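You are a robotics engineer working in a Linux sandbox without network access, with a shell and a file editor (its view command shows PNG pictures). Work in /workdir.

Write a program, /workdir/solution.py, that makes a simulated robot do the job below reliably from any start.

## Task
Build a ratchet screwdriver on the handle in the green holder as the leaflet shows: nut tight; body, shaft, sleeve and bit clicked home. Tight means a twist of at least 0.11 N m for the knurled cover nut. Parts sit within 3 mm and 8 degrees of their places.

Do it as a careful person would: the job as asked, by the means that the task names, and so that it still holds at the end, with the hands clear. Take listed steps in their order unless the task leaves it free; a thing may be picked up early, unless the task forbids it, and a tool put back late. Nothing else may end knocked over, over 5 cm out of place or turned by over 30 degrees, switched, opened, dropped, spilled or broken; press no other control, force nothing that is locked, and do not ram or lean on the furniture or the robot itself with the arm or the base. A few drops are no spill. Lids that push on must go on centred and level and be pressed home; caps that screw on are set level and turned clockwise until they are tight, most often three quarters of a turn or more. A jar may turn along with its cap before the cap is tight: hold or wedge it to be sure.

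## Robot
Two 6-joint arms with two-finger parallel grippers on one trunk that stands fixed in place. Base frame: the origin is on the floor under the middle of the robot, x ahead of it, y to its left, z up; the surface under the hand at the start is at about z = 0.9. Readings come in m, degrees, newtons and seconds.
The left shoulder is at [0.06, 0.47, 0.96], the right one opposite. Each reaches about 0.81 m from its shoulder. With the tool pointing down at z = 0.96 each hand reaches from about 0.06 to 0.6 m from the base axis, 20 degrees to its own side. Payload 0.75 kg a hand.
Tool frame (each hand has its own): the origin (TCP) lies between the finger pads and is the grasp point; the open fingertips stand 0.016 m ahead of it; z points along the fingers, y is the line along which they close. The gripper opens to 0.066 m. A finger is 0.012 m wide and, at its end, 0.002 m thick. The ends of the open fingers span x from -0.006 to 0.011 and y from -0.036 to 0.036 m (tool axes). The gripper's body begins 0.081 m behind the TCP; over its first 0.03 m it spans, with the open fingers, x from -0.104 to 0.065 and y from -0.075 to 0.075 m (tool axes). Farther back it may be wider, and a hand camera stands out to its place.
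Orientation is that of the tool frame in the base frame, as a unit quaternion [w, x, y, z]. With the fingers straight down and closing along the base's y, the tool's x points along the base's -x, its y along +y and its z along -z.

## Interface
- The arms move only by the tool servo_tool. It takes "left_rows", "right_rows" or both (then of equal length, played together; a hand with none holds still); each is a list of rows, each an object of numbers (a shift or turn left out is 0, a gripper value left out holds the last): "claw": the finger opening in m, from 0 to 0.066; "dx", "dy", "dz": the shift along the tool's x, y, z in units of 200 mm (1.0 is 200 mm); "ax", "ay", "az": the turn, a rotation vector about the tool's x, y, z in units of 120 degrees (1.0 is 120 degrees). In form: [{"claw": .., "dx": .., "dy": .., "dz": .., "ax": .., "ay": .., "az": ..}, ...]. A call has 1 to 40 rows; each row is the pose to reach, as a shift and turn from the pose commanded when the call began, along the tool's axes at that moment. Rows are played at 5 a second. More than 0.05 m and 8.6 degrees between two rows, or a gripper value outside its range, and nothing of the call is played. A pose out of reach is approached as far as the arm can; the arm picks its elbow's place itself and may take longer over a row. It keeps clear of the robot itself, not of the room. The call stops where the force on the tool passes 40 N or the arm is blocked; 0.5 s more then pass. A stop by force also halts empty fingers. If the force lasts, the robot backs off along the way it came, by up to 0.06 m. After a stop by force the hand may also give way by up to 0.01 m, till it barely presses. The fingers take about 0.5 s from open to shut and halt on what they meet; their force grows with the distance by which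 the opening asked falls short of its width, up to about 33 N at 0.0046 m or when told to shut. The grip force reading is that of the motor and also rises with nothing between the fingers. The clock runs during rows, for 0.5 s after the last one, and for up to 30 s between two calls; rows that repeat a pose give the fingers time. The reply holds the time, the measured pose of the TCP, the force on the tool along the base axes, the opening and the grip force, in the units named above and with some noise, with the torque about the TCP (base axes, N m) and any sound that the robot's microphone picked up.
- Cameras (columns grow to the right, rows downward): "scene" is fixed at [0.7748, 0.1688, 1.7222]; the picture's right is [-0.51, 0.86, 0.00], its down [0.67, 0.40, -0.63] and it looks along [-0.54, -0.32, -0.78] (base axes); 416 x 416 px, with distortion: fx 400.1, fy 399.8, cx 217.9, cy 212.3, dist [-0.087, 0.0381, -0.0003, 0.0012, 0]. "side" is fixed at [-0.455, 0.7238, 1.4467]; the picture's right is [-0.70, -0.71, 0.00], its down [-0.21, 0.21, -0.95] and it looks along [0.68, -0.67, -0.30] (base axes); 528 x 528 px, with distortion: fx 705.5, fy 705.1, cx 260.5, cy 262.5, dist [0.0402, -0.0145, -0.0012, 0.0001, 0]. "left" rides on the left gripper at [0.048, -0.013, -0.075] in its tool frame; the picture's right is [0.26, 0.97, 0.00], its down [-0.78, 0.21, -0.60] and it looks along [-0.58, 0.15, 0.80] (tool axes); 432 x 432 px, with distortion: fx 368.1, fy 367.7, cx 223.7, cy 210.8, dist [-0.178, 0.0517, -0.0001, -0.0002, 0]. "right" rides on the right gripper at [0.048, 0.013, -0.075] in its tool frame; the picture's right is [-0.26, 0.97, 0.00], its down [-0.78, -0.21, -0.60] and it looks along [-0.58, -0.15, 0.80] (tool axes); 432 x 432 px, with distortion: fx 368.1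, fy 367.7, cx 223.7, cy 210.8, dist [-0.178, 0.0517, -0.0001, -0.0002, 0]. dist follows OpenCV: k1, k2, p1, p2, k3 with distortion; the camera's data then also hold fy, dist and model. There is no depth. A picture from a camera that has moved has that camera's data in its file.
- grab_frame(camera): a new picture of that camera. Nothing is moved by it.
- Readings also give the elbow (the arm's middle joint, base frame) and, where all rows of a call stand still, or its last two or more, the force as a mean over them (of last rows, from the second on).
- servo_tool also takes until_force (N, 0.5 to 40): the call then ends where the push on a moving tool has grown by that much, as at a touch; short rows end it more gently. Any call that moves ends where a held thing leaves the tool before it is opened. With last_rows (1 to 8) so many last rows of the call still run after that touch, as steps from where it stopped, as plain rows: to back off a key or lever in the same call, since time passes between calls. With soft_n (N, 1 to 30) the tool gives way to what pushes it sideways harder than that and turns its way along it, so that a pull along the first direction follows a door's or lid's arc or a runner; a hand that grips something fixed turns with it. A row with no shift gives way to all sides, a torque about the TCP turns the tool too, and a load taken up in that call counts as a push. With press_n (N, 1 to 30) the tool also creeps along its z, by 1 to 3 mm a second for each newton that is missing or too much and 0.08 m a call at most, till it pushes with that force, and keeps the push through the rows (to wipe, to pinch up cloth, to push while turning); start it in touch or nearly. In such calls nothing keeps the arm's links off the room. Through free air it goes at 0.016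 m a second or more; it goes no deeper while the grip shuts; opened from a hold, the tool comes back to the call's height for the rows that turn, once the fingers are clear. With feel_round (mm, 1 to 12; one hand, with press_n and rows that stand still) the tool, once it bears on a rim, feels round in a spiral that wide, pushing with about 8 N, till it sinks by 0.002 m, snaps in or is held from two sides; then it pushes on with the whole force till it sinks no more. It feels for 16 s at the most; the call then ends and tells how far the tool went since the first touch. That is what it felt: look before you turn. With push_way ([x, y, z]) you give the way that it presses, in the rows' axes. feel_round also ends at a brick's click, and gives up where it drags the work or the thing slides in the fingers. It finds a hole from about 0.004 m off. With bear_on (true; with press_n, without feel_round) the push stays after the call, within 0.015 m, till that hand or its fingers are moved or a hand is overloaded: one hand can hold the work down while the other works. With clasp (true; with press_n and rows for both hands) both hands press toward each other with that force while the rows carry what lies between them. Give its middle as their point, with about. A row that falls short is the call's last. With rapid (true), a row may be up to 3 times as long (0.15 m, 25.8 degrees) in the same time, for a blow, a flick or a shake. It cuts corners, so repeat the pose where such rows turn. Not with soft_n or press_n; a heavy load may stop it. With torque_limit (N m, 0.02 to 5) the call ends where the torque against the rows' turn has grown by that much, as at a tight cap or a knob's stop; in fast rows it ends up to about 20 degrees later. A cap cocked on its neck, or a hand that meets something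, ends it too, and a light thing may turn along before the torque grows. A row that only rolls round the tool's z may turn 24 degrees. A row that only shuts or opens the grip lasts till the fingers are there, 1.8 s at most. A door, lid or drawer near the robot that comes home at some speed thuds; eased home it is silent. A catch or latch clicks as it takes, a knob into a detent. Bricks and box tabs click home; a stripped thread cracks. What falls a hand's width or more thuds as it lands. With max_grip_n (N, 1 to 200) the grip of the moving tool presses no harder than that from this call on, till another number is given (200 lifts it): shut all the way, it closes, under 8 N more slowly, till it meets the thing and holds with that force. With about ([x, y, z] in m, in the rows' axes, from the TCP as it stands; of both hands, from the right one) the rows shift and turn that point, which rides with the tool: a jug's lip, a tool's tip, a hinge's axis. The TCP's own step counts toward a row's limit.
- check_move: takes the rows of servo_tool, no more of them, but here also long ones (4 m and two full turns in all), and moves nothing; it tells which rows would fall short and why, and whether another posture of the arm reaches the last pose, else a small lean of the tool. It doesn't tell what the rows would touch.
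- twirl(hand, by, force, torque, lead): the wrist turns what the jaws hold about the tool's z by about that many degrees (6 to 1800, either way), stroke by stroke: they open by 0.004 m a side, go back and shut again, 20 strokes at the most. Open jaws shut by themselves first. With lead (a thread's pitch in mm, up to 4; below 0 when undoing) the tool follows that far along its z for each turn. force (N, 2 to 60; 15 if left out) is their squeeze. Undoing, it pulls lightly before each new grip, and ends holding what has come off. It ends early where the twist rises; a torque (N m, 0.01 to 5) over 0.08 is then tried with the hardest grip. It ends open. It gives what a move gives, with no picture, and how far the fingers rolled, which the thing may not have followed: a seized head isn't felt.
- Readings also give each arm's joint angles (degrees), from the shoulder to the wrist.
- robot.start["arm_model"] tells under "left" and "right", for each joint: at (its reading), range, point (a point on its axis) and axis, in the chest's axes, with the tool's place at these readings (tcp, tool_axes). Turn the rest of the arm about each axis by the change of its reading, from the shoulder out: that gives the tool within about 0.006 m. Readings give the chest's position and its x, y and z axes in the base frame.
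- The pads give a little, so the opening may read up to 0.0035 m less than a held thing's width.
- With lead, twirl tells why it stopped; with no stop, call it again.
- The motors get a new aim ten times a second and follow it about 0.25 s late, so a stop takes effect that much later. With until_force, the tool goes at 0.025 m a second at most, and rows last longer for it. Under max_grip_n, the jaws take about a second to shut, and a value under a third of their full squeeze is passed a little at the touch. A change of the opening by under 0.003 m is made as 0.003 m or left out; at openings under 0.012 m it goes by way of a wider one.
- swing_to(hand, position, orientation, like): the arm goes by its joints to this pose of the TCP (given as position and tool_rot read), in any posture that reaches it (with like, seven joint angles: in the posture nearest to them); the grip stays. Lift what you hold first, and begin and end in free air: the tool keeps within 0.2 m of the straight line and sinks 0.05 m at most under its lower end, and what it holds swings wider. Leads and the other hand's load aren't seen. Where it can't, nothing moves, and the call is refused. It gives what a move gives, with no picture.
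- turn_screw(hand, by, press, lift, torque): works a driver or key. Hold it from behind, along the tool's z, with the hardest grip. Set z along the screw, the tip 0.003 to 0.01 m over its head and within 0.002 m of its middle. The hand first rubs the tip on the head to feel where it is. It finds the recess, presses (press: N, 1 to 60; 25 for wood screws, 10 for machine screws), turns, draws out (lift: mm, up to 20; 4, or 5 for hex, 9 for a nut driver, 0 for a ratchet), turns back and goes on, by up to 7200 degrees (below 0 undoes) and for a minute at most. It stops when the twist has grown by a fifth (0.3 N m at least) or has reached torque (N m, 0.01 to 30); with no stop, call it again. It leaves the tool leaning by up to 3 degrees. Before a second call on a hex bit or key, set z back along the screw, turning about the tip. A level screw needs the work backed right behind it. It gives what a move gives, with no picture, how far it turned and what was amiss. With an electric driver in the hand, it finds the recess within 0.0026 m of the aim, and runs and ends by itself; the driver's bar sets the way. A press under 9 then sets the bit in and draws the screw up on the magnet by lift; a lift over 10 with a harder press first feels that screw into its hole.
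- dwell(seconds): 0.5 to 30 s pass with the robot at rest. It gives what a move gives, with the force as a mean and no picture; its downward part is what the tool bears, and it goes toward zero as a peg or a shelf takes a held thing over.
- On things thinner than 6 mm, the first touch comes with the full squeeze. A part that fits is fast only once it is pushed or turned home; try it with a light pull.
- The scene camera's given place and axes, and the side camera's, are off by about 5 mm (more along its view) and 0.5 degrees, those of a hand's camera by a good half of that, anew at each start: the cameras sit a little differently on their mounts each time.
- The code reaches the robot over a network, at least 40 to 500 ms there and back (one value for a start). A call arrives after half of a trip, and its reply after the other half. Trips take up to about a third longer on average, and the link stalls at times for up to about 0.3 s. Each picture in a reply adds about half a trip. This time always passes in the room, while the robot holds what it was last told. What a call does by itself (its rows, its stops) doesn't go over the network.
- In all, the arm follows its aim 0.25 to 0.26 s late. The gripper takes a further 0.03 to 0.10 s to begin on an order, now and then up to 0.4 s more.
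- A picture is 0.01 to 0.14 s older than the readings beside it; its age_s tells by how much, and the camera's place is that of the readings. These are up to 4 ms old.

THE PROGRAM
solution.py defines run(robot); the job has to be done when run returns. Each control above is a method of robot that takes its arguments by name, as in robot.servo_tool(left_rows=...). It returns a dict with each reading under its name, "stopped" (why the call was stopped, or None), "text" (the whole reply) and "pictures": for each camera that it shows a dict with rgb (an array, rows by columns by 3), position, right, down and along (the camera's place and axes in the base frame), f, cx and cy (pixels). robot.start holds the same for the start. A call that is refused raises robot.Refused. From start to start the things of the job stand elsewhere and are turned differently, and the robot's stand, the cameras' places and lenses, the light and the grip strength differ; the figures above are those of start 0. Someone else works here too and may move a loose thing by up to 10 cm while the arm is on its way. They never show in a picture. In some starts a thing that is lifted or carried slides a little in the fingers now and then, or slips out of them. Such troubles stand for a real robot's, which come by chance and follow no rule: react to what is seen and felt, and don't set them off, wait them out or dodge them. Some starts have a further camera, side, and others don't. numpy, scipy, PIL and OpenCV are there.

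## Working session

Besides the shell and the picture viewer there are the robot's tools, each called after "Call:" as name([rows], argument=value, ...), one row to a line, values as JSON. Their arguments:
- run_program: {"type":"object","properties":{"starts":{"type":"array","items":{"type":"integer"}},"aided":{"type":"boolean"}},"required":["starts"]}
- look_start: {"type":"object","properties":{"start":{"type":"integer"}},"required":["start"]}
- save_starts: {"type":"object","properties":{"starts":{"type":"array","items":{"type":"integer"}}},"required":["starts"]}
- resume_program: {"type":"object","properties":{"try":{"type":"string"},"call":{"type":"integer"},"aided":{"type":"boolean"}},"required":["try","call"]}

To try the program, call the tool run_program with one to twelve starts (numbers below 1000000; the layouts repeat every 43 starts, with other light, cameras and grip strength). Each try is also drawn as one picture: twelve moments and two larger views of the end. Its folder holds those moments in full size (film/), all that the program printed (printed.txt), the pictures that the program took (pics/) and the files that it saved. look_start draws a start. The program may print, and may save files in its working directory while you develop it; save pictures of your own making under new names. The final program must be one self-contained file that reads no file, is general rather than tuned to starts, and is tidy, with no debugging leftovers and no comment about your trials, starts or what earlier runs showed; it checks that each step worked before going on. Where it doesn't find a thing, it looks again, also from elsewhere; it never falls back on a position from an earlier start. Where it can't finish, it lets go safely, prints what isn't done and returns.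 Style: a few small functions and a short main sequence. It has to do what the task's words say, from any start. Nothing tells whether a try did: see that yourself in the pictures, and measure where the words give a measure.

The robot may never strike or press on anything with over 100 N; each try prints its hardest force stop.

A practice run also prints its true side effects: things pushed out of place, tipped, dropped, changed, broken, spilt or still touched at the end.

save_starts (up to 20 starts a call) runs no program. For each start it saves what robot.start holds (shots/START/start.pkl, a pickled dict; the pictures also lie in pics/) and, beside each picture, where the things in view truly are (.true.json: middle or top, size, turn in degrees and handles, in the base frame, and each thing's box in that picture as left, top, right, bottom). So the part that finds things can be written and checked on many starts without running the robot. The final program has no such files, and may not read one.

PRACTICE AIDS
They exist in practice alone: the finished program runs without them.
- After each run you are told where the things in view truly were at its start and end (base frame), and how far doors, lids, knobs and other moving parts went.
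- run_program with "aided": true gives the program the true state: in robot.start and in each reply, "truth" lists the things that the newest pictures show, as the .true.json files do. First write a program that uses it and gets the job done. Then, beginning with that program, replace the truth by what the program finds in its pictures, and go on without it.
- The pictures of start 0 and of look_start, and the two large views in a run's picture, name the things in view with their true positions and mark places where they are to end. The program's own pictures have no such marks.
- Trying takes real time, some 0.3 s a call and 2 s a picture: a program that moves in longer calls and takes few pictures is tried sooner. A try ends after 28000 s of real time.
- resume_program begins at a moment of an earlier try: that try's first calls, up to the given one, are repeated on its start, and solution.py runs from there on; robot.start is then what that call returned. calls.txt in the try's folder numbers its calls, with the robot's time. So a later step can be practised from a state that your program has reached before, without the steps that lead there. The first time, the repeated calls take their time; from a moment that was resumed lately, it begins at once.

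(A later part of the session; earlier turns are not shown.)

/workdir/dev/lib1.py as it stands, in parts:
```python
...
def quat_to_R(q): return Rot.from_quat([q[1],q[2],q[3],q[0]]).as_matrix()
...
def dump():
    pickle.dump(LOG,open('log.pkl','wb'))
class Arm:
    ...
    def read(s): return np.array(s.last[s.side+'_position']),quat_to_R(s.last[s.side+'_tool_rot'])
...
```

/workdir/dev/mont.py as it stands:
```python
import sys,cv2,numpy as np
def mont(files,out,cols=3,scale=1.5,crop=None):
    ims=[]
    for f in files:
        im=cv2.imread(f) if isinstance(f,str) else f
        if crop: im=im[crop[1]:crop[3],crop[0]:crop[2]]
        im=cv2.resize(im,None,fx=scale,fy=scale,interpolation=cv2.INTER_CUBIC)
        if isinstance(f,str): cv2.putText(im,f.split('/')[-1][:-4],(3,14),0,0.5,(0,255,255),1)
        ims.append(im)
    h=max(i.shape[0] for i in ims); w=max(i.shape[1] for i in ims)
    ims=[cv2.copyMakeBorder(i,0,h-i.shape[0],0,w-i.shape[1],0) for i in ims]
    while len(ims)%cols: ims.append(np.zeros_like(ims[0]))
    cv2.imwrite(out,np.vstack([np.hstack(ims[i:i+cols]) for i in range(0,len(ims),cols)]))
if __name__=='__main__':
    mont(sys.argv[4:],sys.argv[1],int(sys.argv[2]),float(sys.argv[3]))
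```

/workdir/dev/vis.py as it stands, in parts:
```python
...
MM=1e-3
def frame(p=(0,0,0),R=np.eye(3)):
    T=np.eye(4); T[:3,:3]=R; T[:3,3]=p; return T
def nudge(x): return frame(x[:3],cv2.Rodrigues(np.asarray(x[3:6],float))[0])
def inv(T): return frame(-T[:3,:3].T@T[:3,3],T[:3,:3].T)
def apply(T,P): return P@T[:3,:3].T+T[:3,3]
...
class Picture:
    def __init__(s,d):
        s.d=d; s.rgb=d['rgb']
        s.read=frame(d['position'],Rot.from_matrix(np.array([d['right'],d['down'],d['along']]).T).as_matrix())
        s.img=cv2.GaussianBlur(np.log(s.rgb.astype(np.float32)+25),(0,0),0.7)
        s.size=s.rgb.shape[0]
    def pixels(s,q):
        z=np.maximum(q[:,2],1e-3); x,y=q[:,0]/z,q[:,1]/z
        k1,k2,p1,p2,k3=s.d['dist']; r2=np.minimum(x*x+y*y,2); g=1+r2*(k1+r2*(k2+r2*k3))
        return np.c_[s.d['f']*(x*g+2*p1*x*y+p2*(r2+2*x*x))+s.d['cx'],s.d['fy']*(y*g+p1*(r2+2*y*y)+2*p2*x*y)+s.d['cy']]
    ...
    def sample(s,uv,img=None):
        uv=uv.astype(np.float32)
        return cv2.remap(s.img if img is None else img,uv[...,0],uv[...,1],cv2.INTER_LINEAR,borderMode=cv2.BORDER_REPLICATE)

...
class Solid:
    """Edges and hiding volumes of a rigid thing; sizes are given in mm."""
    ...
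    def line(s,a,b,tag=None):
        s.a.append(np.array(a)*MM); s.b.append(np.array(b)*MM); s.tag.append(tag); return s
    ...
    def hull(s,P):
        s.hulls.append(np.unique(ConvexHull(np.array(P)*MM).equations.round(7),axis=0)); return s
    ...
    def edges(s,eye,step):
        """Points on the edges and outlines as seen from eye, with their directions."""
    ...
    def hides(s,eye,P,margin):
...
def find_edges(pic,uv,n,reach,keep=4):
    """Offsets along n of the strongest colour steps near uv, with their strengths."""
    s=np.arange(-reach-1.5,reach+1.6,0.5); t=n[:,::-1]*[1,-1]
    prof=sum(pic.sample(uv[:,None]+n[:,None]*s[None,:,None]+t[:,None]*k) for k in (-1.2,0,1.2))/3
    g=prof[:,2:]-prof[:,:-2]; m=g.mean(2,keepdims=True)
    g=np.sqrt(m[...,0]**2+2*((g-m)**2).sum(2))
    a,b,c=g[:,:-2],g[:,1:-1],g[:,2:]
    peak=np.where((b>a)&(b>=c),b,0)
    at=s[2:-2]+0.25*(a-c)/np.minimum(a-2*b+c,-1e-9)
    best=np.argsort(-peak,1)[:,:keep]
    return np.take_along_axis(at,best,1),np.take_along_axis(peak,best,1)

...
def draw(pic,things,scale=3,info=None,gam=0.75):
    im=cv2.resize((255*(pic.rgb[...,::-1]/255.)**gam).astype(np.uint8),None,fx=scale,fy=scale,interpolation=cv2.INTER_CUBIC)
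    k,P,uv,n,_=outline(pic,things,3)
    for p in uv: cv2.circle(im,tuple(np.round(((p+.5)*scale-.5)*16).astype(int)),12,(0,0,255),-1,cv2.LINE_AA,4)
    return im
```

View /workdir/start0/pics/000_scene.png

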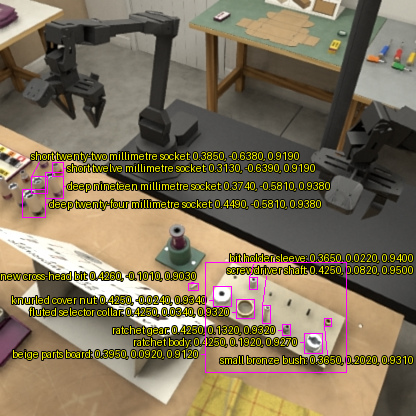

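```bash
cd /workdir; ls runs/005_start3 runs/005_start3/pics | head -80; ls runs/003_start3/pics; cat runs/005_start3/printed.txt | cut -c1-200 | head -50; cat shots/3/pics/000_scene.true.json | head -c 3000
```

```text
runs/005_start3:
calls.txt
film
film.png
log.pkl
pics
printed.txt
solution.py

runs/005_start3/pics:
000_left.json
000_left.png
000_right.json
000_right.png
000_scene.json
000_scene.png
000_side.json
000_side.png
003_left.json
003_left.png
005_left.json
005_left.png
008_left.json
008_left.png
010_left.json
010_left.png
012_left.json
012_left.png
015_left.json
015_left.png
021_left.json
021_left.png
025_left.json
025_left.png
030_left.json
030_left.png
034_left.json
034_left.png
039_left.json
039_left.png
044_left.json
044_left.png
049_left.json
049_left.png
053_left.json
053_left.png
058_left.json
058_left.png
063_left.json
063_left.png
068_left.json
068_left.png
072_left.json
072_left.png
077_left.json
077_left.png
082_left.json
082_left.png
086_left.json
086_left.png
091_left.json
091_left.png
096_left.json
096_left.png
100_left.json
100_left.png
105_left.json
105_left.png
110_left.json
110_left.png
114_left.json
114_left.png
119_left.json
119_left.png
124_left.json
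124_left.png
129_right.json
129_right.png
131_right.json
131_right.png
000_left.json
000_left.png
000_right.json
000_right.png
000_scene.json
000_scene.png
000_side.json
000_side.png
002_right.json
002_right.png
004_right.json
004_right.png
007_right.json
007_right.png
009_right.json
009_right.png
011_right.json
011_right.png
013_right.json
013_right.png
017_right.json
017_right.png
019_right.json
019_right.png
021_right.json
021_right.png
024_right.json
024_right.png
026_right.json
026_right.png
030_right.json
030_right.png
032_right.json
032_right.png
038_left.json
038_left.png
043_left.json
043_left.png
047_left.json
047_left.png
052_left.json
052_left.png
056_left.json
056_left.png
061_left.json
061_left.png
065_left.json
065_left.png
070_left.json
070_left.png
075_left.json
075_left.png
('board', 0, 0, 0.15, 0, 0) (array([-0.7,  2.4, -6.1]), array([1.03, 0.57, 0.11])) [ 0.03  0.06  1.11  0.21 -0.01 -0.03] None
('board', 0, 0, 0.15, -45, 0) (array([ 0. ,  0.6, -6. ]), array([0.73, 0.57, 0.08])) [ 0.04  0.37  0.57  0.02 -0.02 -0.04] None
('board', 0, 0, 0.15, -90, 10) (array([  2.2,  -3.3, -21.4]), array([2.13, 1.88, 0.08])) [-0.08  2.62 -0.15  0.03  0.35 -0.19] None
('board', 0.1, 0.03, 0.06, 0, 0) (array([ -0.8,  -0.2, -10.2]), array([0.92, 1.15, 0.11])) [-0.08  1.25  0.16 -0.03  0.06 -0.18] None
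('board', 0.1, 0.03, 0.05, -90, 0) (array([ 0. , -0.2, -4.7]), array([0.65, 0.81, 0.16])) [-0.01  0.9  -0.4  -0.02  0.54 -0.17] None
('board', 0.1, 0.03, 0.06, -45, 30) (array([-0.5,  0.4,  2.7]), array([0.29, 0.15, 0.12])) [-0.1  -0.17 -0.46  0.45  0.9  -0.53] None
('board', 0.04, 0.03, 0.055, 0, 15) (array([-1.5,  2.2,  0.9]), array([0.1 , 0.3 , 0.13])) [ 0.1  -0.36  0.31 -0.19  0.31  0.07] None
('board', 0.04, 0.03, 0.055, -90, 0) (array([ 0.4, -0.3, -3.2]), array([ 0.49,  0.16, -0.16])) [-0.09  0.52 -0.21  0.23  0.15  0.05] None
('board', 0.11, -0.03, 0.045, 0, 0) (array([ 1. , -1.3,  0.9]), array([ 0.11,  0.  , -0.11])) [-0.08  0.3  -0.57  0.09  0.35  0.01] None
('board', 0.065, -0.03, 0.05, 0, 15) (array([-1.9,  0.1,  1.5]), array([0.07, 0.52, 0.36])) [-0.06 -0.05 -0.32 -0.43  0.78 -0.13] None
('board', 0.065, -0.03, 0.05, -90, 15) (array([0. , 0.9, 1.3]), array([ 0.38,  0.15, -0.1 ])) [ 0.02  0.04 -0.38  0.24  0.71 -0.09] None
('board', 0.02, -0.03, 0.05, 0, 0) (array([0.8, 0.5, 1.4]), array([0.34, 0.23, 0.23])) [ 0.11  0.25 -0.66  0.03  0.81 -0.13] None
('board', -0.025, -0.03, 0.04, -45, 15) (array([ 0.5,  0.4, -1.5]), array([0.81, 0.49, 0.12])) [ 0.06  0.62 -0.79  0.01  1.12  0.01] None
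('board', -0.025, -0.03, 0.045, 0, 25) (array([ 0.6, -0.4, -1.6]), array([0.2 , 0.18, 0.16])) [ 0.07  0.37 -0.31 -0.1   0.2   0.01] None
('board', -0.01, 0.03, 0.095, -45, 15) (array([-0.1, -0.9, -1.8]), array([ 0.55,  0.34, -0.26])) [-0.09  0.6  -0.68  0.05  0.71  0.18] None
('board', -0.01, 0.03, 0.095, 0, 35) (array([  0.2,   0.2, -14.8]), array([1.52, 1.39, 0.12])) [ 0.19  1.56 -0.   -0.6   0.3   0.4 ] None
('board', -0.058, 0.03, 0.06, -45, 20) (array([-1.6,  0.9, -5.3]), array([ 0.79,  0.48, -0.14])) [-0.1   0.39  0.19  0.06  0.34  0.05] None
('board', -0.116, 0.03, 0.055, -50, 30) (array([ 0.4,  1.1, -2.3]), array([0.59, 0.33, 0.03])) [ 0.09  0.33 -0.33 -0.03  0.67  0.13] None
('board', -0.07, -0.03, 0.065, -50, 20) (array([  0.7,   1.3, -16.6]), array([ 1.86,  1.35, -0.15])) [ 0.27  1.81 -0.09 -0.41  0.53  0.55] None
('board', -0.115, -0.03, 0.04, -50, 20) (array([ 0.4,  0.8, -6.3]), array([ 0.72,  0.61, -0.01])) [ 0.16  0.72 -0.19 -0.3   0.38  0.27] None
('board', -0.115, -0.03, 0.04, -90, 20) (array([ 0.1, -0.3, -9.1]), array([1.2 , 0.44, 0.17])) [-0.13  1.2  -0.54  0.42  0.51 -0.48] None
('board', 0.05, 0, 0.09, -45, 45) (array([-2.3,  0.6, -0. ]), array([ 0.16,  0.36, -0.21])) [-0.07 -0.27  0.11 -0.62  0.5   0.56] None
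('board', -0.05, 0, 0.09, -45, 45) (array([ 0.8,  1.5, -0.8]), array([0.26, 0.41, 0.25])) [ 0.21  0.05 -0.14 -0.57  0.5   0.41] None
('handle', 0.14, 40, 0) (array([ 1. , -0.6, -4.7]), array([-0.52,  0.42, -0.38])) [-0.11  0.07  0.9  -0.09 -0.3   0.22] None
('handle', 0.14, 40, 25) (array([  4.5,   3.8, -15.8]), array([-1.57,  1.6 , -0.06])) [-0.06  2.01  0.04  0.01  0.19 -0.01] None
('handle', 0.08, 0, 0) (array([ 0.2,  0.9, -3.3]), array([-0.46,  0.23,  0.11])) [ 0.15  0.42  0.03 -0.18  0.04 -0.  ] None
('handle', 0.08, 90, 0) (array([ 0.5,  0.5, -5.6]), array([-0.57,  0.73, -0.16])) [-0.04  0.65  0.13  0.1   0.14  0.14] None
('handle', 0.08, 40, 20) (array([  3.1,   2.1, -16.4]), array([-1.73,  1.73,  0.32])) [-0.15  2.13 -0.02  0.13  0.32 -0.49] None
('handle', 0.08, 40, 35) (array([  2.4,   2.2, -14.8]), array([-1.59,  1.68, -0.08])) [-0.03  1.94 -0.12  0.06  0.5   0.01] None
('handle', 0.05, 40, 0) (array([  1.7,   1.2, -10.7]), array([-1.41,  1.19, -0.01])) [ 0.05  1.65 -0.35 -0.19  0.53  0.04] None
('handle', 0.05, 0, 20) (array([  1.8,   3.2, -15.4]), array([-1.49,  1.7 , -0.15])) [-0.07  2.21 -0.31  0.38  0.33 -0.02] None
('handle', 0.05, 40, 20) (array([  0.9,   0.7, -15.8]), array([-1.65,  1.64,  0.1 ])) [-0.02  1.77  0.33  0.01  0.21 -0.13] None
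('handle', 0.05, 90, 20) (array([ 0.6, -0.9, -2.6]), array([-0.7 ,  0.46, -0.25])) [ 0.01  0.45 -0.24 -0.38  0.48  0.42] None
('handle', 0.05, 40, 35) (array([  0.8,   0.5, -11.4]), array([-1.26,  1.41, -0.01])) [-0.09  1.38 -0.01  0.21  0.51 -0.17] None
('handle', 0.035, 40, 20) (array([-0.9,  0. , -1. ]), array([-0.46,  0.35,  0.19])) [ 0.11  0.23 -0.22 -0.05  0.55 -0.1 ] None
('board', -0.09, 0, 0.14, 50, 30) (array([  1.3,   0.9, -14. ]), array([-1.47,  1.09, -0.02])) [-0.14  1.48 -0.23  0.27  0.55 -0.18] None
('board', -0.115, -0.03, 0.04, 50, 0) (array([ 0.1, -1.6, -2.6]), array([-0.51,  0.01, -0.2 ])) [-0.    0.07  0.37 -0.25  0.    0.2 ] None
('board', -0.115, -0.03, 0.04, 50, 20) (array([-0.4, -2.6, -9.8]), array([-1.15,  0.81, -0.27])) [-0.13  0.8   0.35  0.11  0.26  0.1 ] None
('board', -0.115, -0.03, 0.04, 0, 20) (array([  0. ,  -1.6, -20.2]), array([-2.16,  1.36, -0.27])) [-0.19  2.21 -0.09  0.38  0.39 -0.12] None
('board', -0.115, -0.03, 0.04, 90, 20) (array([ -0.4,  -2.5, -12.9]), array([-1.36,  0.92, -0.08])) [-0.11  1.09  0.47 -0.04  0.08 -0.  ] None
('board', -0.116, 0.03, 0.055, 50, 15) (array([  0.7,  -0.4, -18.6]), array([-1.93,  1.27,  0.36])) [-0.08  2.17 -0.51 -0.    0.65 -0.47] None
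('board', -0.07, -0.03, 0.065, 50, 20) (array([  1. ,  -0.6, -25.1]), array([-2.52,  1.17,  0.05])) [-0.09  2.52  0.   -0.07  0.24 -0.16] None
('board', -0.058, 0.03, 0.06, 50, 30) (array([ -1.2,  -1.2, -27.1]), array([-2.74,  1.78,  0.13])) [-0.    2.53 -0.16  0.19  0.89 -0.26] None
{"time_s": 0.0, "things": [{"name": "small bronze bush", "centre": [0.332, 0.205, 0.931], "size": [0.014, 0.014, 0.012], "yaw": -90.0, "tilt": 0, "foot_top_z": [0.925, 0.937], "box": [75, 315, 86, 326]}, {"name": "steel pawl", "centre": [0.332, 0.16, 0.929], "size": [0.005, 0.008, 0.027], "yaw": -90.0, "tilt": 0, "foot_top_z": [0.916, 0.943], "box": [98, 297, 105, 308]}, {"name": "steel pawl", "centre": [0.332, 0.115, 0.929], "size": [0.005, 0.008, 0.027], "yaw": -90.0, "tilt": 0, "foot_top_z": [0.916, 0.943], "box": [120, 281, 126, 292]}, {"name": "ratchet gear", "centre": [0.392, 0.136, 0.932], "size": [0.014, 0.014, 0.031], "yaw": -90.0, "tilt": 0, "foot_top_z": [0.916, 0.947], "box": [86, 267, 96, 279]}, {"name": "fluted selector collar", "centre": [0.392, 0.038, 0.932], "size": [0.039, 0.039, 0.013], "yaw": -90.0, "tilt": 0, "foot_top_z": [0.925, 0.938], "box": [123, 232, 145, 253]}, {"name": "rod magnet", "centre": [0.332, 0.07, 0.928], "size": [0.006, 0.006, 0.014], "yaw": -90.0, "tilt": 0, "foot_top_z": [0.921, 0.935]}, {"name": "ratchet body", "centre": [0.392, 0.196, 0.927], "size": [0.035, 0.035, 0.044], "yaw": -90.0, "tilt": 0, "foot_top_z": [0.905, 0.949], "box": [52, 282, 75, 307]}, {"name": "knurled cover nut", "centre": [0.392, -0.02, 0.934], "size": [0.039, 0.039, 0.018], "yaw": -90.0, "tilt": 0, "foot_top_z": [0.925, 0.943], "box": [147, 214, 169, 235]}, {"name": "screwdriver shaft", "centre": [0.392, 0.086, 0.95], "size": [0.011, 0.011, 0.074], "yaw": -90.0, "tilt": 0, "foot_top_z":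 [0.913, 0.987], "box": [106, 235, 117, 262]}, {"name": "bit holder sleeve", "centre": [0.332, 0.025, 0.94], "size": [0.015, 0.015, 0.03], "yaw": -90.0, "tilt": 0, "foot_top_z": [0.925, 0.955], "box": [156, 245, 166, 262]}, {"name": "new cross-head bit", "centre": [0.356, -0.079, 0.903], "size": [0.007, 0.006, 0.025], "yaw": -97.0, "tilt": 90, "foot_top_z": [0.9, 0.906], "box": [189, 224, 199, 232]}, {"name": "bare screwdriver handle", "centre": [0.373, -0.17, 0.962], "size": [0.034, 0.034, 0.107], "yaw": -90.0, "tilt": 0, "foot_top_z": [0.908, 1.015], "box": [210, 152, 229, 184]}, {"name": "beige parts board", "centre": [0.362, 0.095, 0.912], "size": [0.28, 0.124, 0.025], "yaw": -90.0, "tilt": 0, "foot_top_z": [0.9, 0.925], "box": [33, 212, 202, 354]}, {"name": "screwdriver leaflet", "centre": [0.571, -0.199, 1.033], "size": [0.42, 0.193, 0.265], "yaw": -86.0, "tilt": 0, "foot_top_z": [0.9, 1.165], "box": [45, -1, 247, 224]}]}
```

```bash
cd /workdir; ls runs/005_start3/pics/*.png | tail -32 | tr '\n' ' '; P=runs/005_start3/pics; python dev/mont.py v/a.png 3 1.2 $P/034_left.png $P/044_left.png $P/058_left.png $(ls $P/*_right.png | sed -n '9p;13p;17p'); ls runs/003_start3/pics/*right.png
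```

```text
runs/005_start3/pics/100_left.png runs/005_start3/pics/105_left.png runs/005_start3/pics/110_left.png runs/005_start3/pics/114_left.png runs/005_start3/pics/119_left.png runs/005_start3/pics/124_left.png runs/005_start3/pics/129_right.png runs/005_start3/pics/131_right.png runs/005_start3/pics/133_right.png runs/005_start3/pics/135_right.png runs/005_start3/pics/138_right.png runs/005_start3/pics/140_right.png runs/005_start3/pics/146_right.png runs/005_start3/pics/150_right.png runs/005_start3/pics/155_right.png runs/005_start3/pics/159_right.png runs/005_start3/pics/164_right.png runs/005_start3/pics/168_right.png runs/005_start3/pics/172_right.png runs/005_start3/pics/177_right.png runs/005_start3/pics/181_right.png runs/005_start3/pics/186_right.png runs/005_start3/pics/190_right.png runs/005_start3/pics/194_right.png runs/005_start3/pics/199_right.png runs/005_start3/pics/203_right.png runs/005_start3/pics/208_right.png runs/005_start3/pics/212_right.png runs/005_start3/pics/217_right.png runs/005_start3/pics/221_right.png runs/005_start3/pics/226_right.png runs/005_start3/pics/230_right.png runs/003_start3/pics/000_right.png
runs/003_start3/pics/002_right.png
runs/003_start3/pics/004_right.png
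runs/003_start3/pics/007_right.png
runs/003_start3/pics/009_right.png
runs/003_start3/pics/011_right.png
runs/003_start3/pics/013_right.png
runs/003_start3/pics/017_right.png
runs/003_start3/pics/019_right.png
runs/003_start3/pics/021_right.png
runs/003_start3/pics/024_right.png
runs/003_start3/pics/026_right.png
runs/003_start3/pics/030_right.png
runs/003_start3/pics/032_right.png
```

View /workdir/v/a.png

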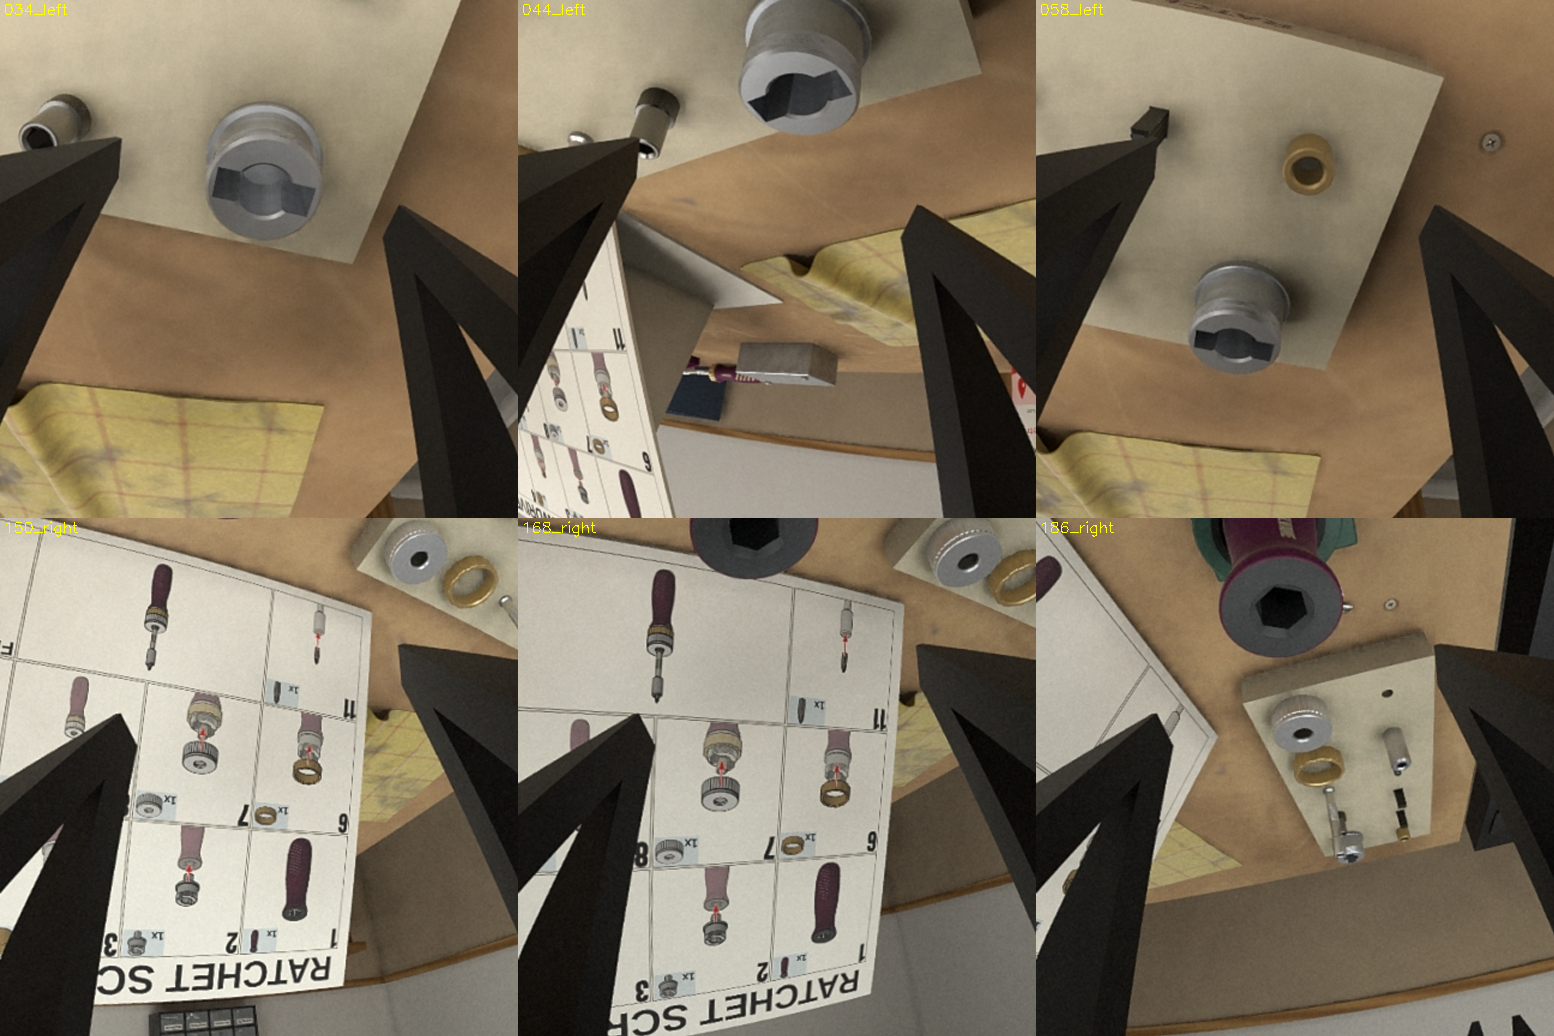

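```bash
cd /workdir; cat > /tmp/f.py <<'E'
import sys; sys.path.insert(0,'/workdir/dev')
import cv2,numpy as np
from mont import mont
P='runs/005_start3/pics/'
ims=[(255*(cv2.imread(P+f)/255.)**0.45).astype(np.uint8) for f in ('129_right.png','133_right.png','138_right.png','140_right.png')]
mont(ims,'v/a.png',2,1.7)
E
python /tmp/f.py
```

```text
(no output)
```

View /workdir/v/a.png

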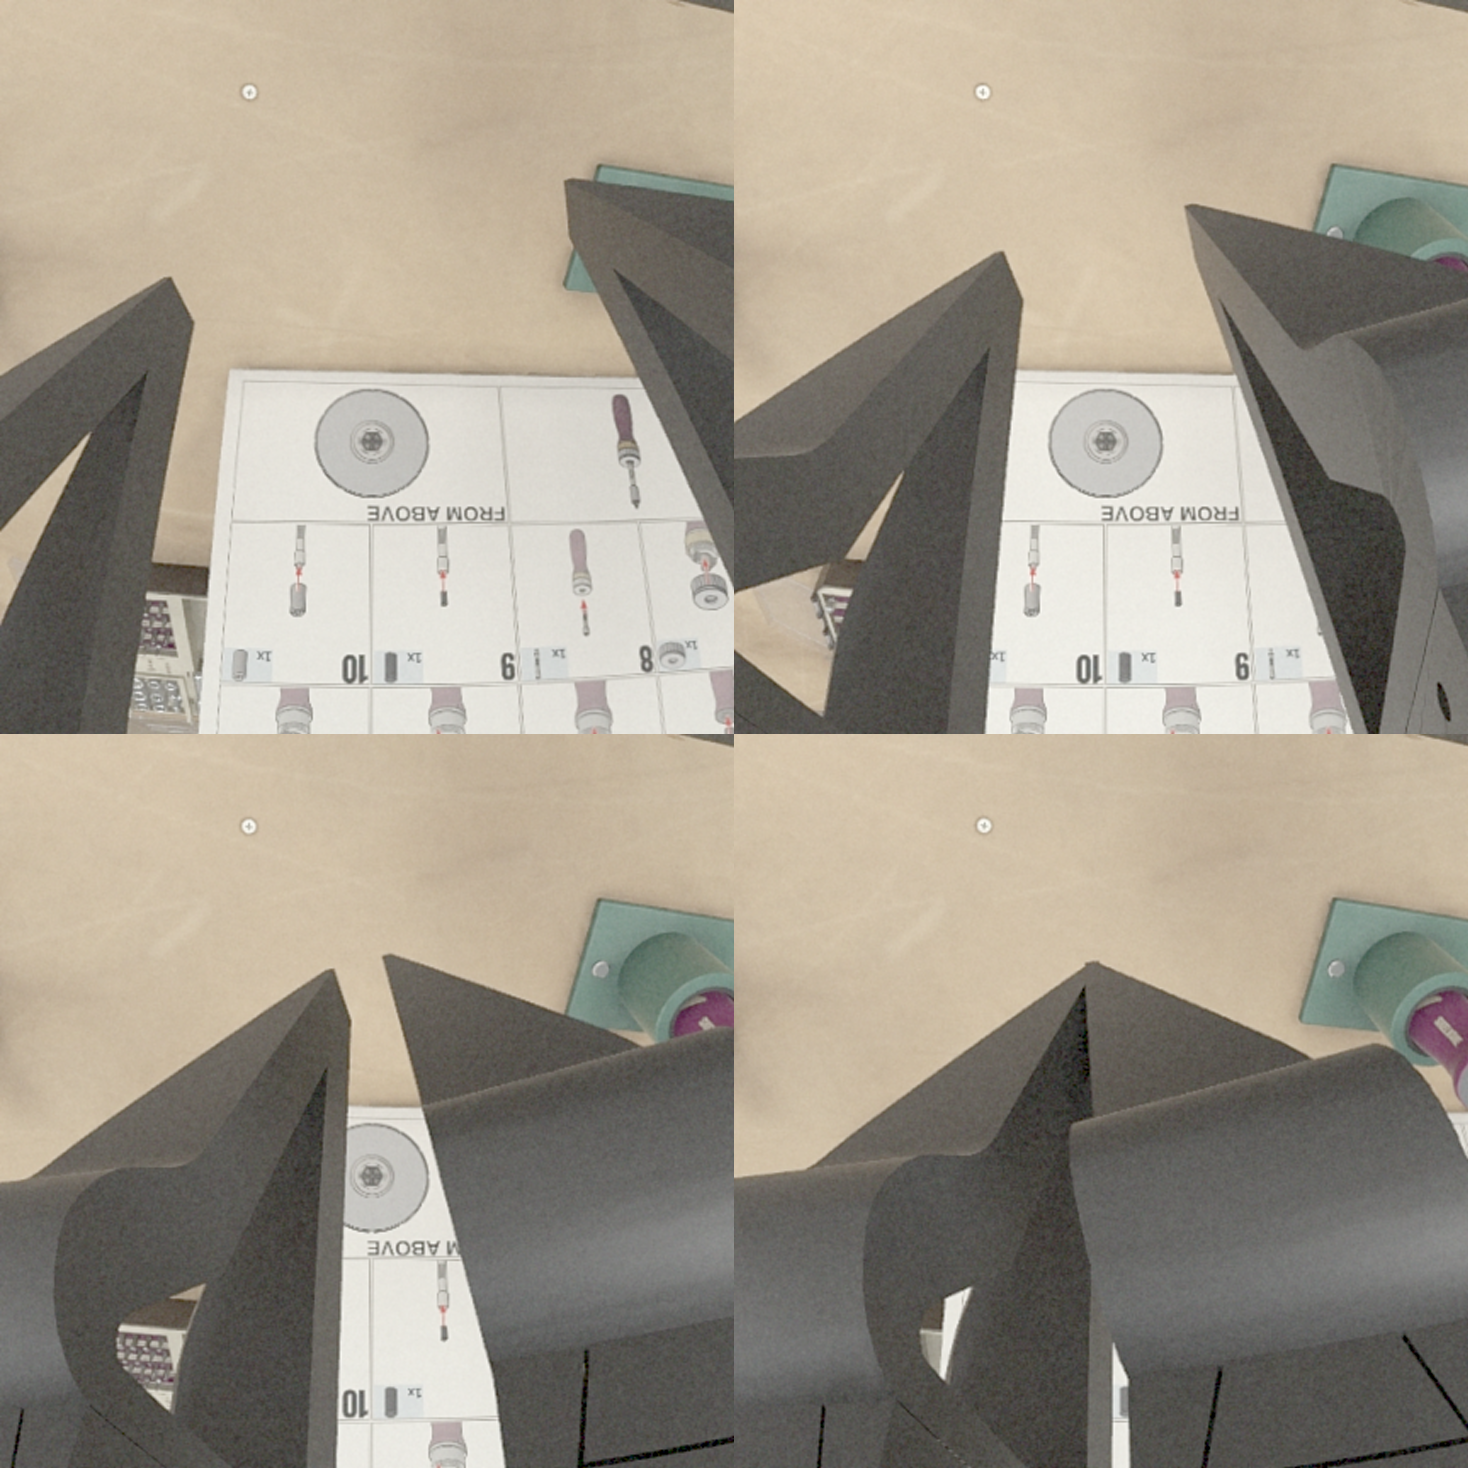

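```bash
cd /workdir/dev; python - <<'E'
import re
s=open('vis.py').read()
s=s.replace("s.img=cv2.GaussianBlur(np.log(s.rgb.astype(np.float32)+25),(0,0),0.7)","s.lit=cv2.GaussianBlur(s.rgb.astype(np.float32)+25,(0,0),0.7); s.img=np.log(s.lit)")
s=s.replace("s.img if img is None else img,uv","s.lit if img is None else img,uv")
old=s[s.index("    g=prof[:,2:]-prof[:,:-2]"):s.index("    best=np.argsort(-peak,1)")]
new='''    g=prof[:,2:]-prof[:,:-2]; level=prof[:,1:-1]
    m=g.sum(2)/level.sum(2); tint=g/level-m[...,None]
    power=np.sqrt(m**2+2*(tint**2).sum(2)); g=power*level.mean(2)
    a,b,c=g[:,:-2],g[:,1:-1],g[:,2:]
    peak=np.where((b>a)&(b>=c),power[:,1:-1],0)
    at=s[2:-2]+0.25*(a-c)/np.minimum(a-2*b+c,-1e-9)
'''
s=s.replace(old,new)
s=s.replace("return np.take_along_axis(at,best,1),","return np.take_along_axis(np.clip(at,-99,99),best,1),")
open('vis.py','w').write(s)
E
cat > bundle.py <<'E'
from vis import *
def points(pic,things,spacing,oks=None):
    """things: (solid,T,use)"""
    UV=[];N=[];OK=[];TG=[]
    for k,(solid,T) in enumerate(things):
        eye=inv(T)[:3,3]
        P,D,tags=solid.edges(eye,spacing[k])
        if not len(P): OK.append(None); continue
        Q=apply(T,P); uv=pic.pixels(Q)
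        if oks is not None:
            if len(oks[k])!=len(uv): return None
            UV.append(uv[oks[k]]); continue
        d=pic.pixels(apply(T,P+D*1e-4))-uv; l=np.linalg.norm(d,axis=1)
        ok=(Q[:,2]>0.02)&(uv>3).all(1)&(uv<pic.size-4).all(1)&(l>0.25e-4*pic.d['f']/np.abs(Q[:,2]))
        for other,To in things:
            if ok.any():
                Ti=inv(To); ok[ok]=~other.hides(Ti[:3,3],apply(Ti,Q[ok]),getattr(other,'margin',-0.2*MM) if other is not solid else -0.2*MM)
        OK.append(ok); UV.append(uv[ok]); N.append((d[:,::-1]*[1,-1]/np.maximum(l,1e-9)[:,None])[ok]); TG.append(tags[ok])
    if oks is not None: return np.vstack(UV)
    return np.vstack(UV),np.vstack(N),OK,np.concatenate(TG)
def bundle(views,build,dims,sig,X,XS,reaches=(6,4,2.5,2),verbose=True,X0=None):
    """views: list of (pic, keys, fn(models,X)->things); dims: dict; sig: prior per dim; X: dict of vectors; XS: their priors"""
    names=list(sig); d0=dict(dims); idx={}; n=len(names)
    X0=X0 or {k:np.zeros_like(v) for k,v in X.items()}
    for k in X: idx[k]=np.arange(n,n+len(X[k])); n+=len(X[k])
    S=np.concatenate([[sig[k] for k in names]]+[XS[k] for k in X])
    for reach in reaches:
        M=build(dims); Ms=[build({**dims,k:dims[k]+1e-4}) for k in names]
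        rows=[]
        for pic,keys,fn in views:
            th=fn(M,X); sp=[round(4*np.linalg.norm(T[:3,3])/pic.d['f'],5)+1.234e-6 for s,T in th]
            uv,nn,ok,tags=points(pic,th,sp)
            at,power=find_edges(pic,uv,nn,reach)
            cols=list(range(len(names))); J=[]
            for m in Ms:
                u=points(pic,fn(m,X),sp,ok); J.append(np.zeros(len(uv)) if u is None else ((u-uv)*nn).sum(1)/1e-4)
            for k in keys:
                for i in range(len(X[k])):
                    x=X[k].copy(); x[i]+=1e-7
                    u=points(pic,fn(M,{**X,k:x}),sp,ok); J.append(np.zeros(len(uv)) if u is None else ((u-uv)*nn).sum(1)/1e-7); cols.append(idx[k][i])
            sure=power**2/(power**2+0.03**2)*np.sqrt(power/(power.max(1,keepdims=True)+1e-9))
            rows.append((np.array(cols),np.array(J).T*S[cols],at,sure,tags))
        cur=np.concatenate([[dims[k]-d0[k] for k in names]]+[X[k]-X0[k] for k in X])/S
        dx=np.zeros(n)
        for width in np.geomspace(reach*0.6,max(0.5,reach*0.2),10):
            H=np.eye(n); g=-(cur+dx); noise=max(1.0,width*1.5)**2; out=[]
            for cols,J,at,sure,tags in rows:
                r=at-(J@dx[cols])[:,None]; like=sure*np.exp(-0.5*(r/width)**2); w=like/(like.sum(1,keepdims=True)+0.2); W=w.sum(1)
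                H[np.ix_(cols,cols)]+=J.T@(J*W[:,None])/noise; g[cols]+=J.T@(w*r).sum(1)/noise
                out.append((tags,like.max(1),(w*r).sum(1)/(W+1e-9),W))
            dx+=np.linalg.solve(H,g)
        dx*=S
        for i,k in enumerate(names): dims[k]+=dx[i]
        for k in X: X[k]=X[k]+dx[idx[k]]
        print('reach',reach,'score',np.concatenate([o[1] for o in out]).mean().round(3),flush=True)
    sd=np.sqrt(np.diag(np.linalg.inv(H)))*S
    if verbose:
        print(' '.join(f'{k}={dims[k]:.2f}({sd[i]:.2f})' for i,k in enumerate(names)))
        tags,like,res,W=(np.concatenate(c) for c in zip(*out)); tags=np.array([str(t) for t in tags])
        for t in np.unique(tags):
            m=tags==t; print(f'  {t:28s} n={m.sum():5d} like={like[m].mean():.2f} rms={np.sqrt((res[m]**2*W[m]).sum()/(W[m].sum()+1e-9)):.2f}')
    return dims,X,[o[1].mean() for o in out]
E
cat > cal_f.py <<'E'
import pickle
from bundle import *
from lib1 import quat_to_R
def MOUNT(side):
    s=1 if side=='right' else -1
    return None
def build(d):
    A=np.array([d['ax'],d['ay'],d['az']]);B=np.array([d['bx'],d['by'],d['bz']]);A2=A+[0,d['t'],0];B2=B+[0,d['t'],0]
    C=np.array([d['cx'],d['cy'],-36]);D=np.array([d['dx'],d['dy'],-45]);E=np.array([d['ex'],d['ey'],-32]);F=np.array([-19,25,-45])
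    s=Solid().line(A,B,'tip').line(A,C,'in+').line(B,D,'in-').line(A2,E,'out+').hull([A,B,A2,B2,C,D,E,F])
    s.hull([(x,y,z) for x,z in ((21,-38),(33,-50),(33,-70),(0,-70),(0,-38)) for y in (5,50)])
    s.margin=1*MM
    return s
dims=dict(ax=9.1,ay=0,az=15.9,bx=-1.6,by=.5,bz=17.7,t=1,cx=19.8,cy=4.6,dx=-20,dy=5.2,ex=19.4,ey=19.7)
views=[];X={};XS={}
NOM={}
for side,sg in (('right',1),('left',-1)):
    d=pickle.load(open('../shots/0/start.pkl','rb'))
    Ts=[]
    for s in range(40):
        d=pickle.load(open(f'../shots/{s}/start.pkl','rb'))
        Ts.append(inv(frame(d[side+'_position'],quat_to_R(d[side+'_tool_rot'])))@Picture(d['pictures'][side]).read)
    Ts=np.array(Ts); NOM[side]=frame(Ts[:,:3,3].mean(0),Rot.from_matrix(Ts[:,:3,:3]).mean().as_matrix()); print(side,NOM[side].round(5),Ts[:,:3,3].std(0).round(5),Rot.from_matrix(NOM[side][:3,:3]).as_rotvec(degrees=True),Rot.from_matrix(NOM[side][:3,:3]).as_euler('ZYZ',degrees=True))
def add(pic,key,side,w):
    X.setdefault(key,np.zeros(6)); XS[key]=[.002]*3+[.004]*3
    def fn(M,X):
        T=inv(NOM[side]@nudge(X[key]))
        return [(M,T@frame([0,w/2,0])),(M,T@frame([0,-w/2,0],np.diag([1,-1,1])))]
    views.append((pic,[key],fn))
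for s in (3,6,9):
    for tag,r in pickle.load(open(f'../runs/005_start{s}/log.pkl','rb')):
        if tag[0]=='finger' and tag[1]>0: add(Picture(r['pictures'][r['side']]),(s,r['side']),r['side'],r[r['side']+'_gripper_width']); print(tag,r[r['side']+'_gripper_width'],end='')
for s in range(10,40):
    d=pickle.load(open(f'../shots/{s}/start.pkl','rb'))
    for side in NOM: add(Picture(d['pictures'][side]),(s,side),side,d[side+'_gripper_width'])
dims,X,sc=bundle(views,build,dims,{k:3 for k in dims},X,XS,(24,16,10,6,4,2.5,2))
print(np.round(sc,2))
for k in list(X)[:16]: print(k,(X[k][:3]*1000).round(2),np.degrees(X[k][3:]).round(2))
a=np.array(list(X.values())); print(a.mean(0)*1000,a.std(0)*1000)
from mont import mont
mont([draw(p,fn(build(dims),X),1,gam=.5) for p,k,fn in views[:10:2]+views[30:37]],'../v/a.png',4,1)
pickle.dump((dims,X,NOM),open('cal_f.pkl','wb'))
E
time python cal_f.py
```

```text
right [[-2.5614e-01 -7.7551e-01 -5.7704e-01  4.8260e-02]
 [ 9.6664e-01 -2.0560e-01 -1.5277e-01  1.2820e-02]
 [-1.7000e-04 -5.9692e-01  8.0230e-01 -7.4390e-02]
 [ 0.0000e+00  0.0000e+00  0.0000e+00  1.0000e+00]] [0.00027 0.00031 0.00018] [-25.69908033 -33.37856683 100.80355326] [-165.17147357   36.64927305  -89.98413882]
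left [[ 2.5591e-01 -7.7558e-01 -5.7705e-01  4.8240e-02]
 [ 9.6670e-01  2.0511e-01  1.5305e-01 -1.2820e-02]
 [-3.4000e-04 -5.9700e-01  8.0224e-01 -7.4220e-02]
 [ 0.0000e+00  0.0000e+00  0.0000e+00  1.0000e+00]] [0.00073 0.00089 0.00019] [-31.1870114  -23.97959944  72.44370685] [165.1459796   36.65559804 -89.96717155]
('finger', 0.066) 0.066('finger', 0.045) 0.0451('finger', 0.03) 0.0299('finger', 0.018) 0.018('finger', 0.008) 0.008('finger', 0.066) 0.066('finger', 0.045) 0.0451('finger', 0.03) 0.0299('finger', 0.018) 0.018('finger', 0.008) 0.008('finger', 0.066) 0.066('finger', 0.045) 0.0451('finger', 0.03) 0.0299('finger', 0.018) 0.018('finger', 0.008) 0.008('finger', 0.066) 0.066('finger', 0.045) 0.0451('finger', 0.03) 0.0299('finger', 0.018) 0.018('finger', 0.008) 0.008('finger', 0.066) 0.066('finger', 0.045) 0.045('finger', 0.03) 0.03('finger', 0.018) 0.018('finger', 0.008) 0.008('finger', 0.066) 0.066('finger', 0.045) 0.045('finger', 0.03) 0.03('finger', 0.018) 0.018('finger', 0.008) 0.008reach 24 score 0.826
reach 16 score 0.8
reach 10 score 0.936
reach 6 score 0.853
reach 4 score 0.926
reach 2.5 score 0.863
reach 2 score 0.871
ax=8.77(0.25) ay=2.36(0.03) az=15.49(0.26) bx=-0.78(0.25) by=-0.19(0.02) bz=17.05(0.25) t=-0.00(0.03) cx=19.11(0.25) cy=24.84(0.15) dx=-23.28(0.26) dy=6.10(0.03) ex=18.30(0.25) ey=23.12(0.15)
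  in+                          n= 5820 like=0.94 rms=0.16
  in-                          n= 9692 like=0.91 rms=0.17
  out+                         n= 5773 like=0.94 rms=0.16
  tip                          n= 1688 like=0.18 rms=0.56
[0.87 0.88 0.87 0.91 0.87 0.86 0.88 0.89 0.9  0.88 0.88 0.86 0.84 0.9
 0.88 0.86 0.85 0.9  0.86 0.86 0.85 0.9  0.92 0.91 0.88 0.87 0.88 0.91
 0.84 0.85 0.88 0.88 0.89 0.86 0.9  0.91 0.88 0.87 0.9  0.89 0.89 0.91
 0.89 0.89 0.85 0.89 0.88 0.88 0.91 0.9  0.88 0.89 0.89 0.65 0.89 0.88
 0.89 0.9  0.83 0.88 0.69 0.88 0.89 0.91 0.9  0.92 0.84 0.89 0.83 0.89
 0.84 0.84 0.89 0.89 0.86 0.89 0.83 0.89 0.89 0.9  0.85 0.91 0.9  0.9
 0.65 0.91 0.88 0.89 0.89 0.45]
(3, 'left') [ 2.01 -2.1  -1.93] [0.1  0.44 0.06]
(3, 'right') [ 1.16 -0.61 -1.36] [-0.34  0.18  0.01]
(6, 'left') [0.19 2.21 0.36] [-0.05  0.01  0.08]
(6, 'right') [-1.92  0.49  3.17] [ 0.05 -0.31 -0.06]
(9, 'left') [ 2.32 -0.66  1.65] [ 0.09  0.   -0.14]
(9, 'right') [-2.37 -0.23 -0.92] [ 0.2  -0.29  0.28]
(10, 'right') [0.64 0.46 2.05] [-0.12 -0.05  0.13]
(10, 'left') [1.15 0.26 4.97] [ 0.14  0.22 -0.17]
(11, 'right') [2.48 0.69 1.19] [-0.22 -0.25  0.11]
(11, 'left') [-1.51  3.5  -0.05] [-0.46  0.06 -0.14]
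(12, 'right') [-1.54  1.68 -0.41] [ 0.09 -0.22  0.37]
(12, 'left') [ 0.1   1.56 -5.33] [-0.39  0.08 -0.25]
(13, 'right') [ 0.67 -2.52  3.16] [ 0.11 -0.03 -0.04]
(13, 'left') [-0.82 -0.09 -0.03] [-0.15  0.17  0.15]
(14, 'right') [ 0.13  1.26 -6.63] [-0.27 -0.03  0.04]
(14, 'left') [ 0.83 -1.84  5.11] [0.16 0.15 0.21]
[-0.01800438  0.00790876 -0.078651   -0.33670237  0.47057277  0.11217089] [1.56554287 1.4941665  3.49350829 2.4517318  4.20481058 3.50450424]
real	0m8.513s
user	0m7.661s
sys	0m0.822s
```

```bash
cd /workdir/dev; python - <<'E'
s=open('cal_f.py').read()
s=s.replace("; print(tag,r[r['side']+'_gripper_width'],end='')","")
s=s.replace("; print(side,NOM[side].round(5),Ts[:,:3,3].std(0).round(5),Rot.from_matrix(NOM[side][:3,:3]).as_rotvec(degrees=True),Rot.from_matrix(NOM[side][:3,:3]).as_euler('ZYZ',degrees=True))","")
s=s.replace("dims=dict(ax=9.1,ay=0,az=15.9,bx=-1.6,by=.5,bz=17.7,t=1,cx=19.8,cy=4.6,dx=-20,dy=5.2,ex=19.4,ey=19.7)","dims=dict(ax=8.8,ay=0,az=15.5,bx=-.8,by=-.2,bz=17,t=2.3,cx=19.8,cy=4.8,dx=-23.3,dy=6.1,ex=18.3,ey=23.1)")
s=s.replace("dims,X,sc=bundle(views,build,dims,{k:3 for k in dims},X,XS,(24,16,10,6,4,2.5,2))","""dims,X,sc=bundle(views,build,dims,{},X,XS,(30,20,12,6,4),False)
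dims,X,sc=bundle(views,build,dims,{k:2 for k in dims},X,XS,(6,4,4,2.5,2))""")
s=s.replace("mont([draw(p,fn(build(dims),X),1,gam=.5) for p,k,fn in views[:10:2]+views[30:37]],'../v/a.png',4,1)","mont([draw(p,fn(build(dims),X),2,gam=.5)[:600] for p,k,fn in views[5:10:2]+views[0:1]],'../v/a.png',2,1)")
open('cal_f.py','w').write(s)
E
python cal_f.py
```

```text
reach 30 score 0.797
reach 20 score 0.805
reach 12 score 0.807
reach 6 score 0.783
reach 4 score 0.745
reach 6 score 0.83
reach 4 score 0.818
reach 4 score 0.819
reach 2.5 score 0.777
reach 2 score 0.779
ax=8.81(0.24) ay=0.01(0.02) az=16.15(0.25) bx=-1.03(0.24) by=-0.13(0.02) bz=15.87(0.25) t=1.58(0.04) cx=18.69(0.24) cy=5.66(0.04) dx=-22.95(0.26) dy=5.99(0.03) ex=18.26(0.25) ey=23.36(0.15)
  in+                          n= 7818 like=0.47 rms=0.37
  in-                          n= 9643 like=0.91 rms=0.20
  out+                         n= 5976 like=0.93 rms=0.18
  tip                          n= 1651 like=0.91 rms=0.18
[0.79 0.72 0.75 0.81 0.69 0.81 0.85 0.82 0.82 0.77 0.73 0.73 0.76 0.83
 0.69 0.85 0.79 0.8  0.81 0.72 0.76 0.83 0.89 0.86 0.75 0.82 0.81 0.84
 0.78 0.71 0.81 0.74 0.79 0.71 0.79 0.82 0.78 0.78 0.73 0.8  0.84 0.8
 0.82 0.73 0.71 0.78 0.77 0.78 0.74 0.74 0.86 0.7  0.78 0.78 0.83 0.71
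 0.78 0.77 0.77 0.79 0.74 0.67 0.79 0.75 0.77 0.82 0.77 0.75 0.72 0.75
 0.76 0.75 0.81 0.72 0.73 0.82 0.74 0.78 0.79 0.79 0.79 0.81 0.82 0.78
 0.82 0.81 0.79 0.73 0.8  0.8 ]
(3, 'left') [ 2.14 -2.29 -1.98] [-0.04  0.38  0.05]
(3, 'right') [ 0.89 -0.72 -1.45] [-0.42  0.31 -0.  ]
(6, 'left') [0.34 2.21 0.24] [-0.07 -0.06  0.08]
(6, 'right') [-2.21  0.41  3.09] [-0.01 -0.16 -0.08]
(9, 'left') [ 2.56 -0.78  1.58] [-0.01 -0.12 -0.13]
(9, 'right') [-2.68 -0.36 -0.99] [ 0.1  -0.14  0.26]
(10, 'right') [0.53 0.58 1.92] [-0.07 -0.01  0.15]
(10, 'left') [1.3  0.38 4.85] [ 0.2   0.15 -0.2 ]
(11, 'right') [2.35 0.81 1.02] [-0.18 -0.21  0.12]
(11, 'left') [-1.42  3.61 -0.19] [-0.41  0.02 -0.18]
(12, 'right') [-1.65  1.79 -0.59] [ 0.12 -0.18  0.39]
(12, 'left') [ 0.21  1.68 -5.48] [-0.34  0.04 -0.27]
(13, 'right') [ 0.54 -2.44  2.99] [ 0.13  0.03 -0.02]
(13, 'left') [-0.69 -0.01 -0.16] [-0.13  0.12  0.13]
(14, 'right') [ 0.02  1.48 -6.88] [-0.2   0.    0.03]
(14, 'left') [ 0.96 -1.7   4.97] [0.23 0.1  0.17]
[-0.03439595  0.02237225  0.02590699 -0.07053791  0.64734957 -0.07585152] [1.57776501 1.56340023 3.74516517 2.39661892 3.41444861 3.20685121]
```

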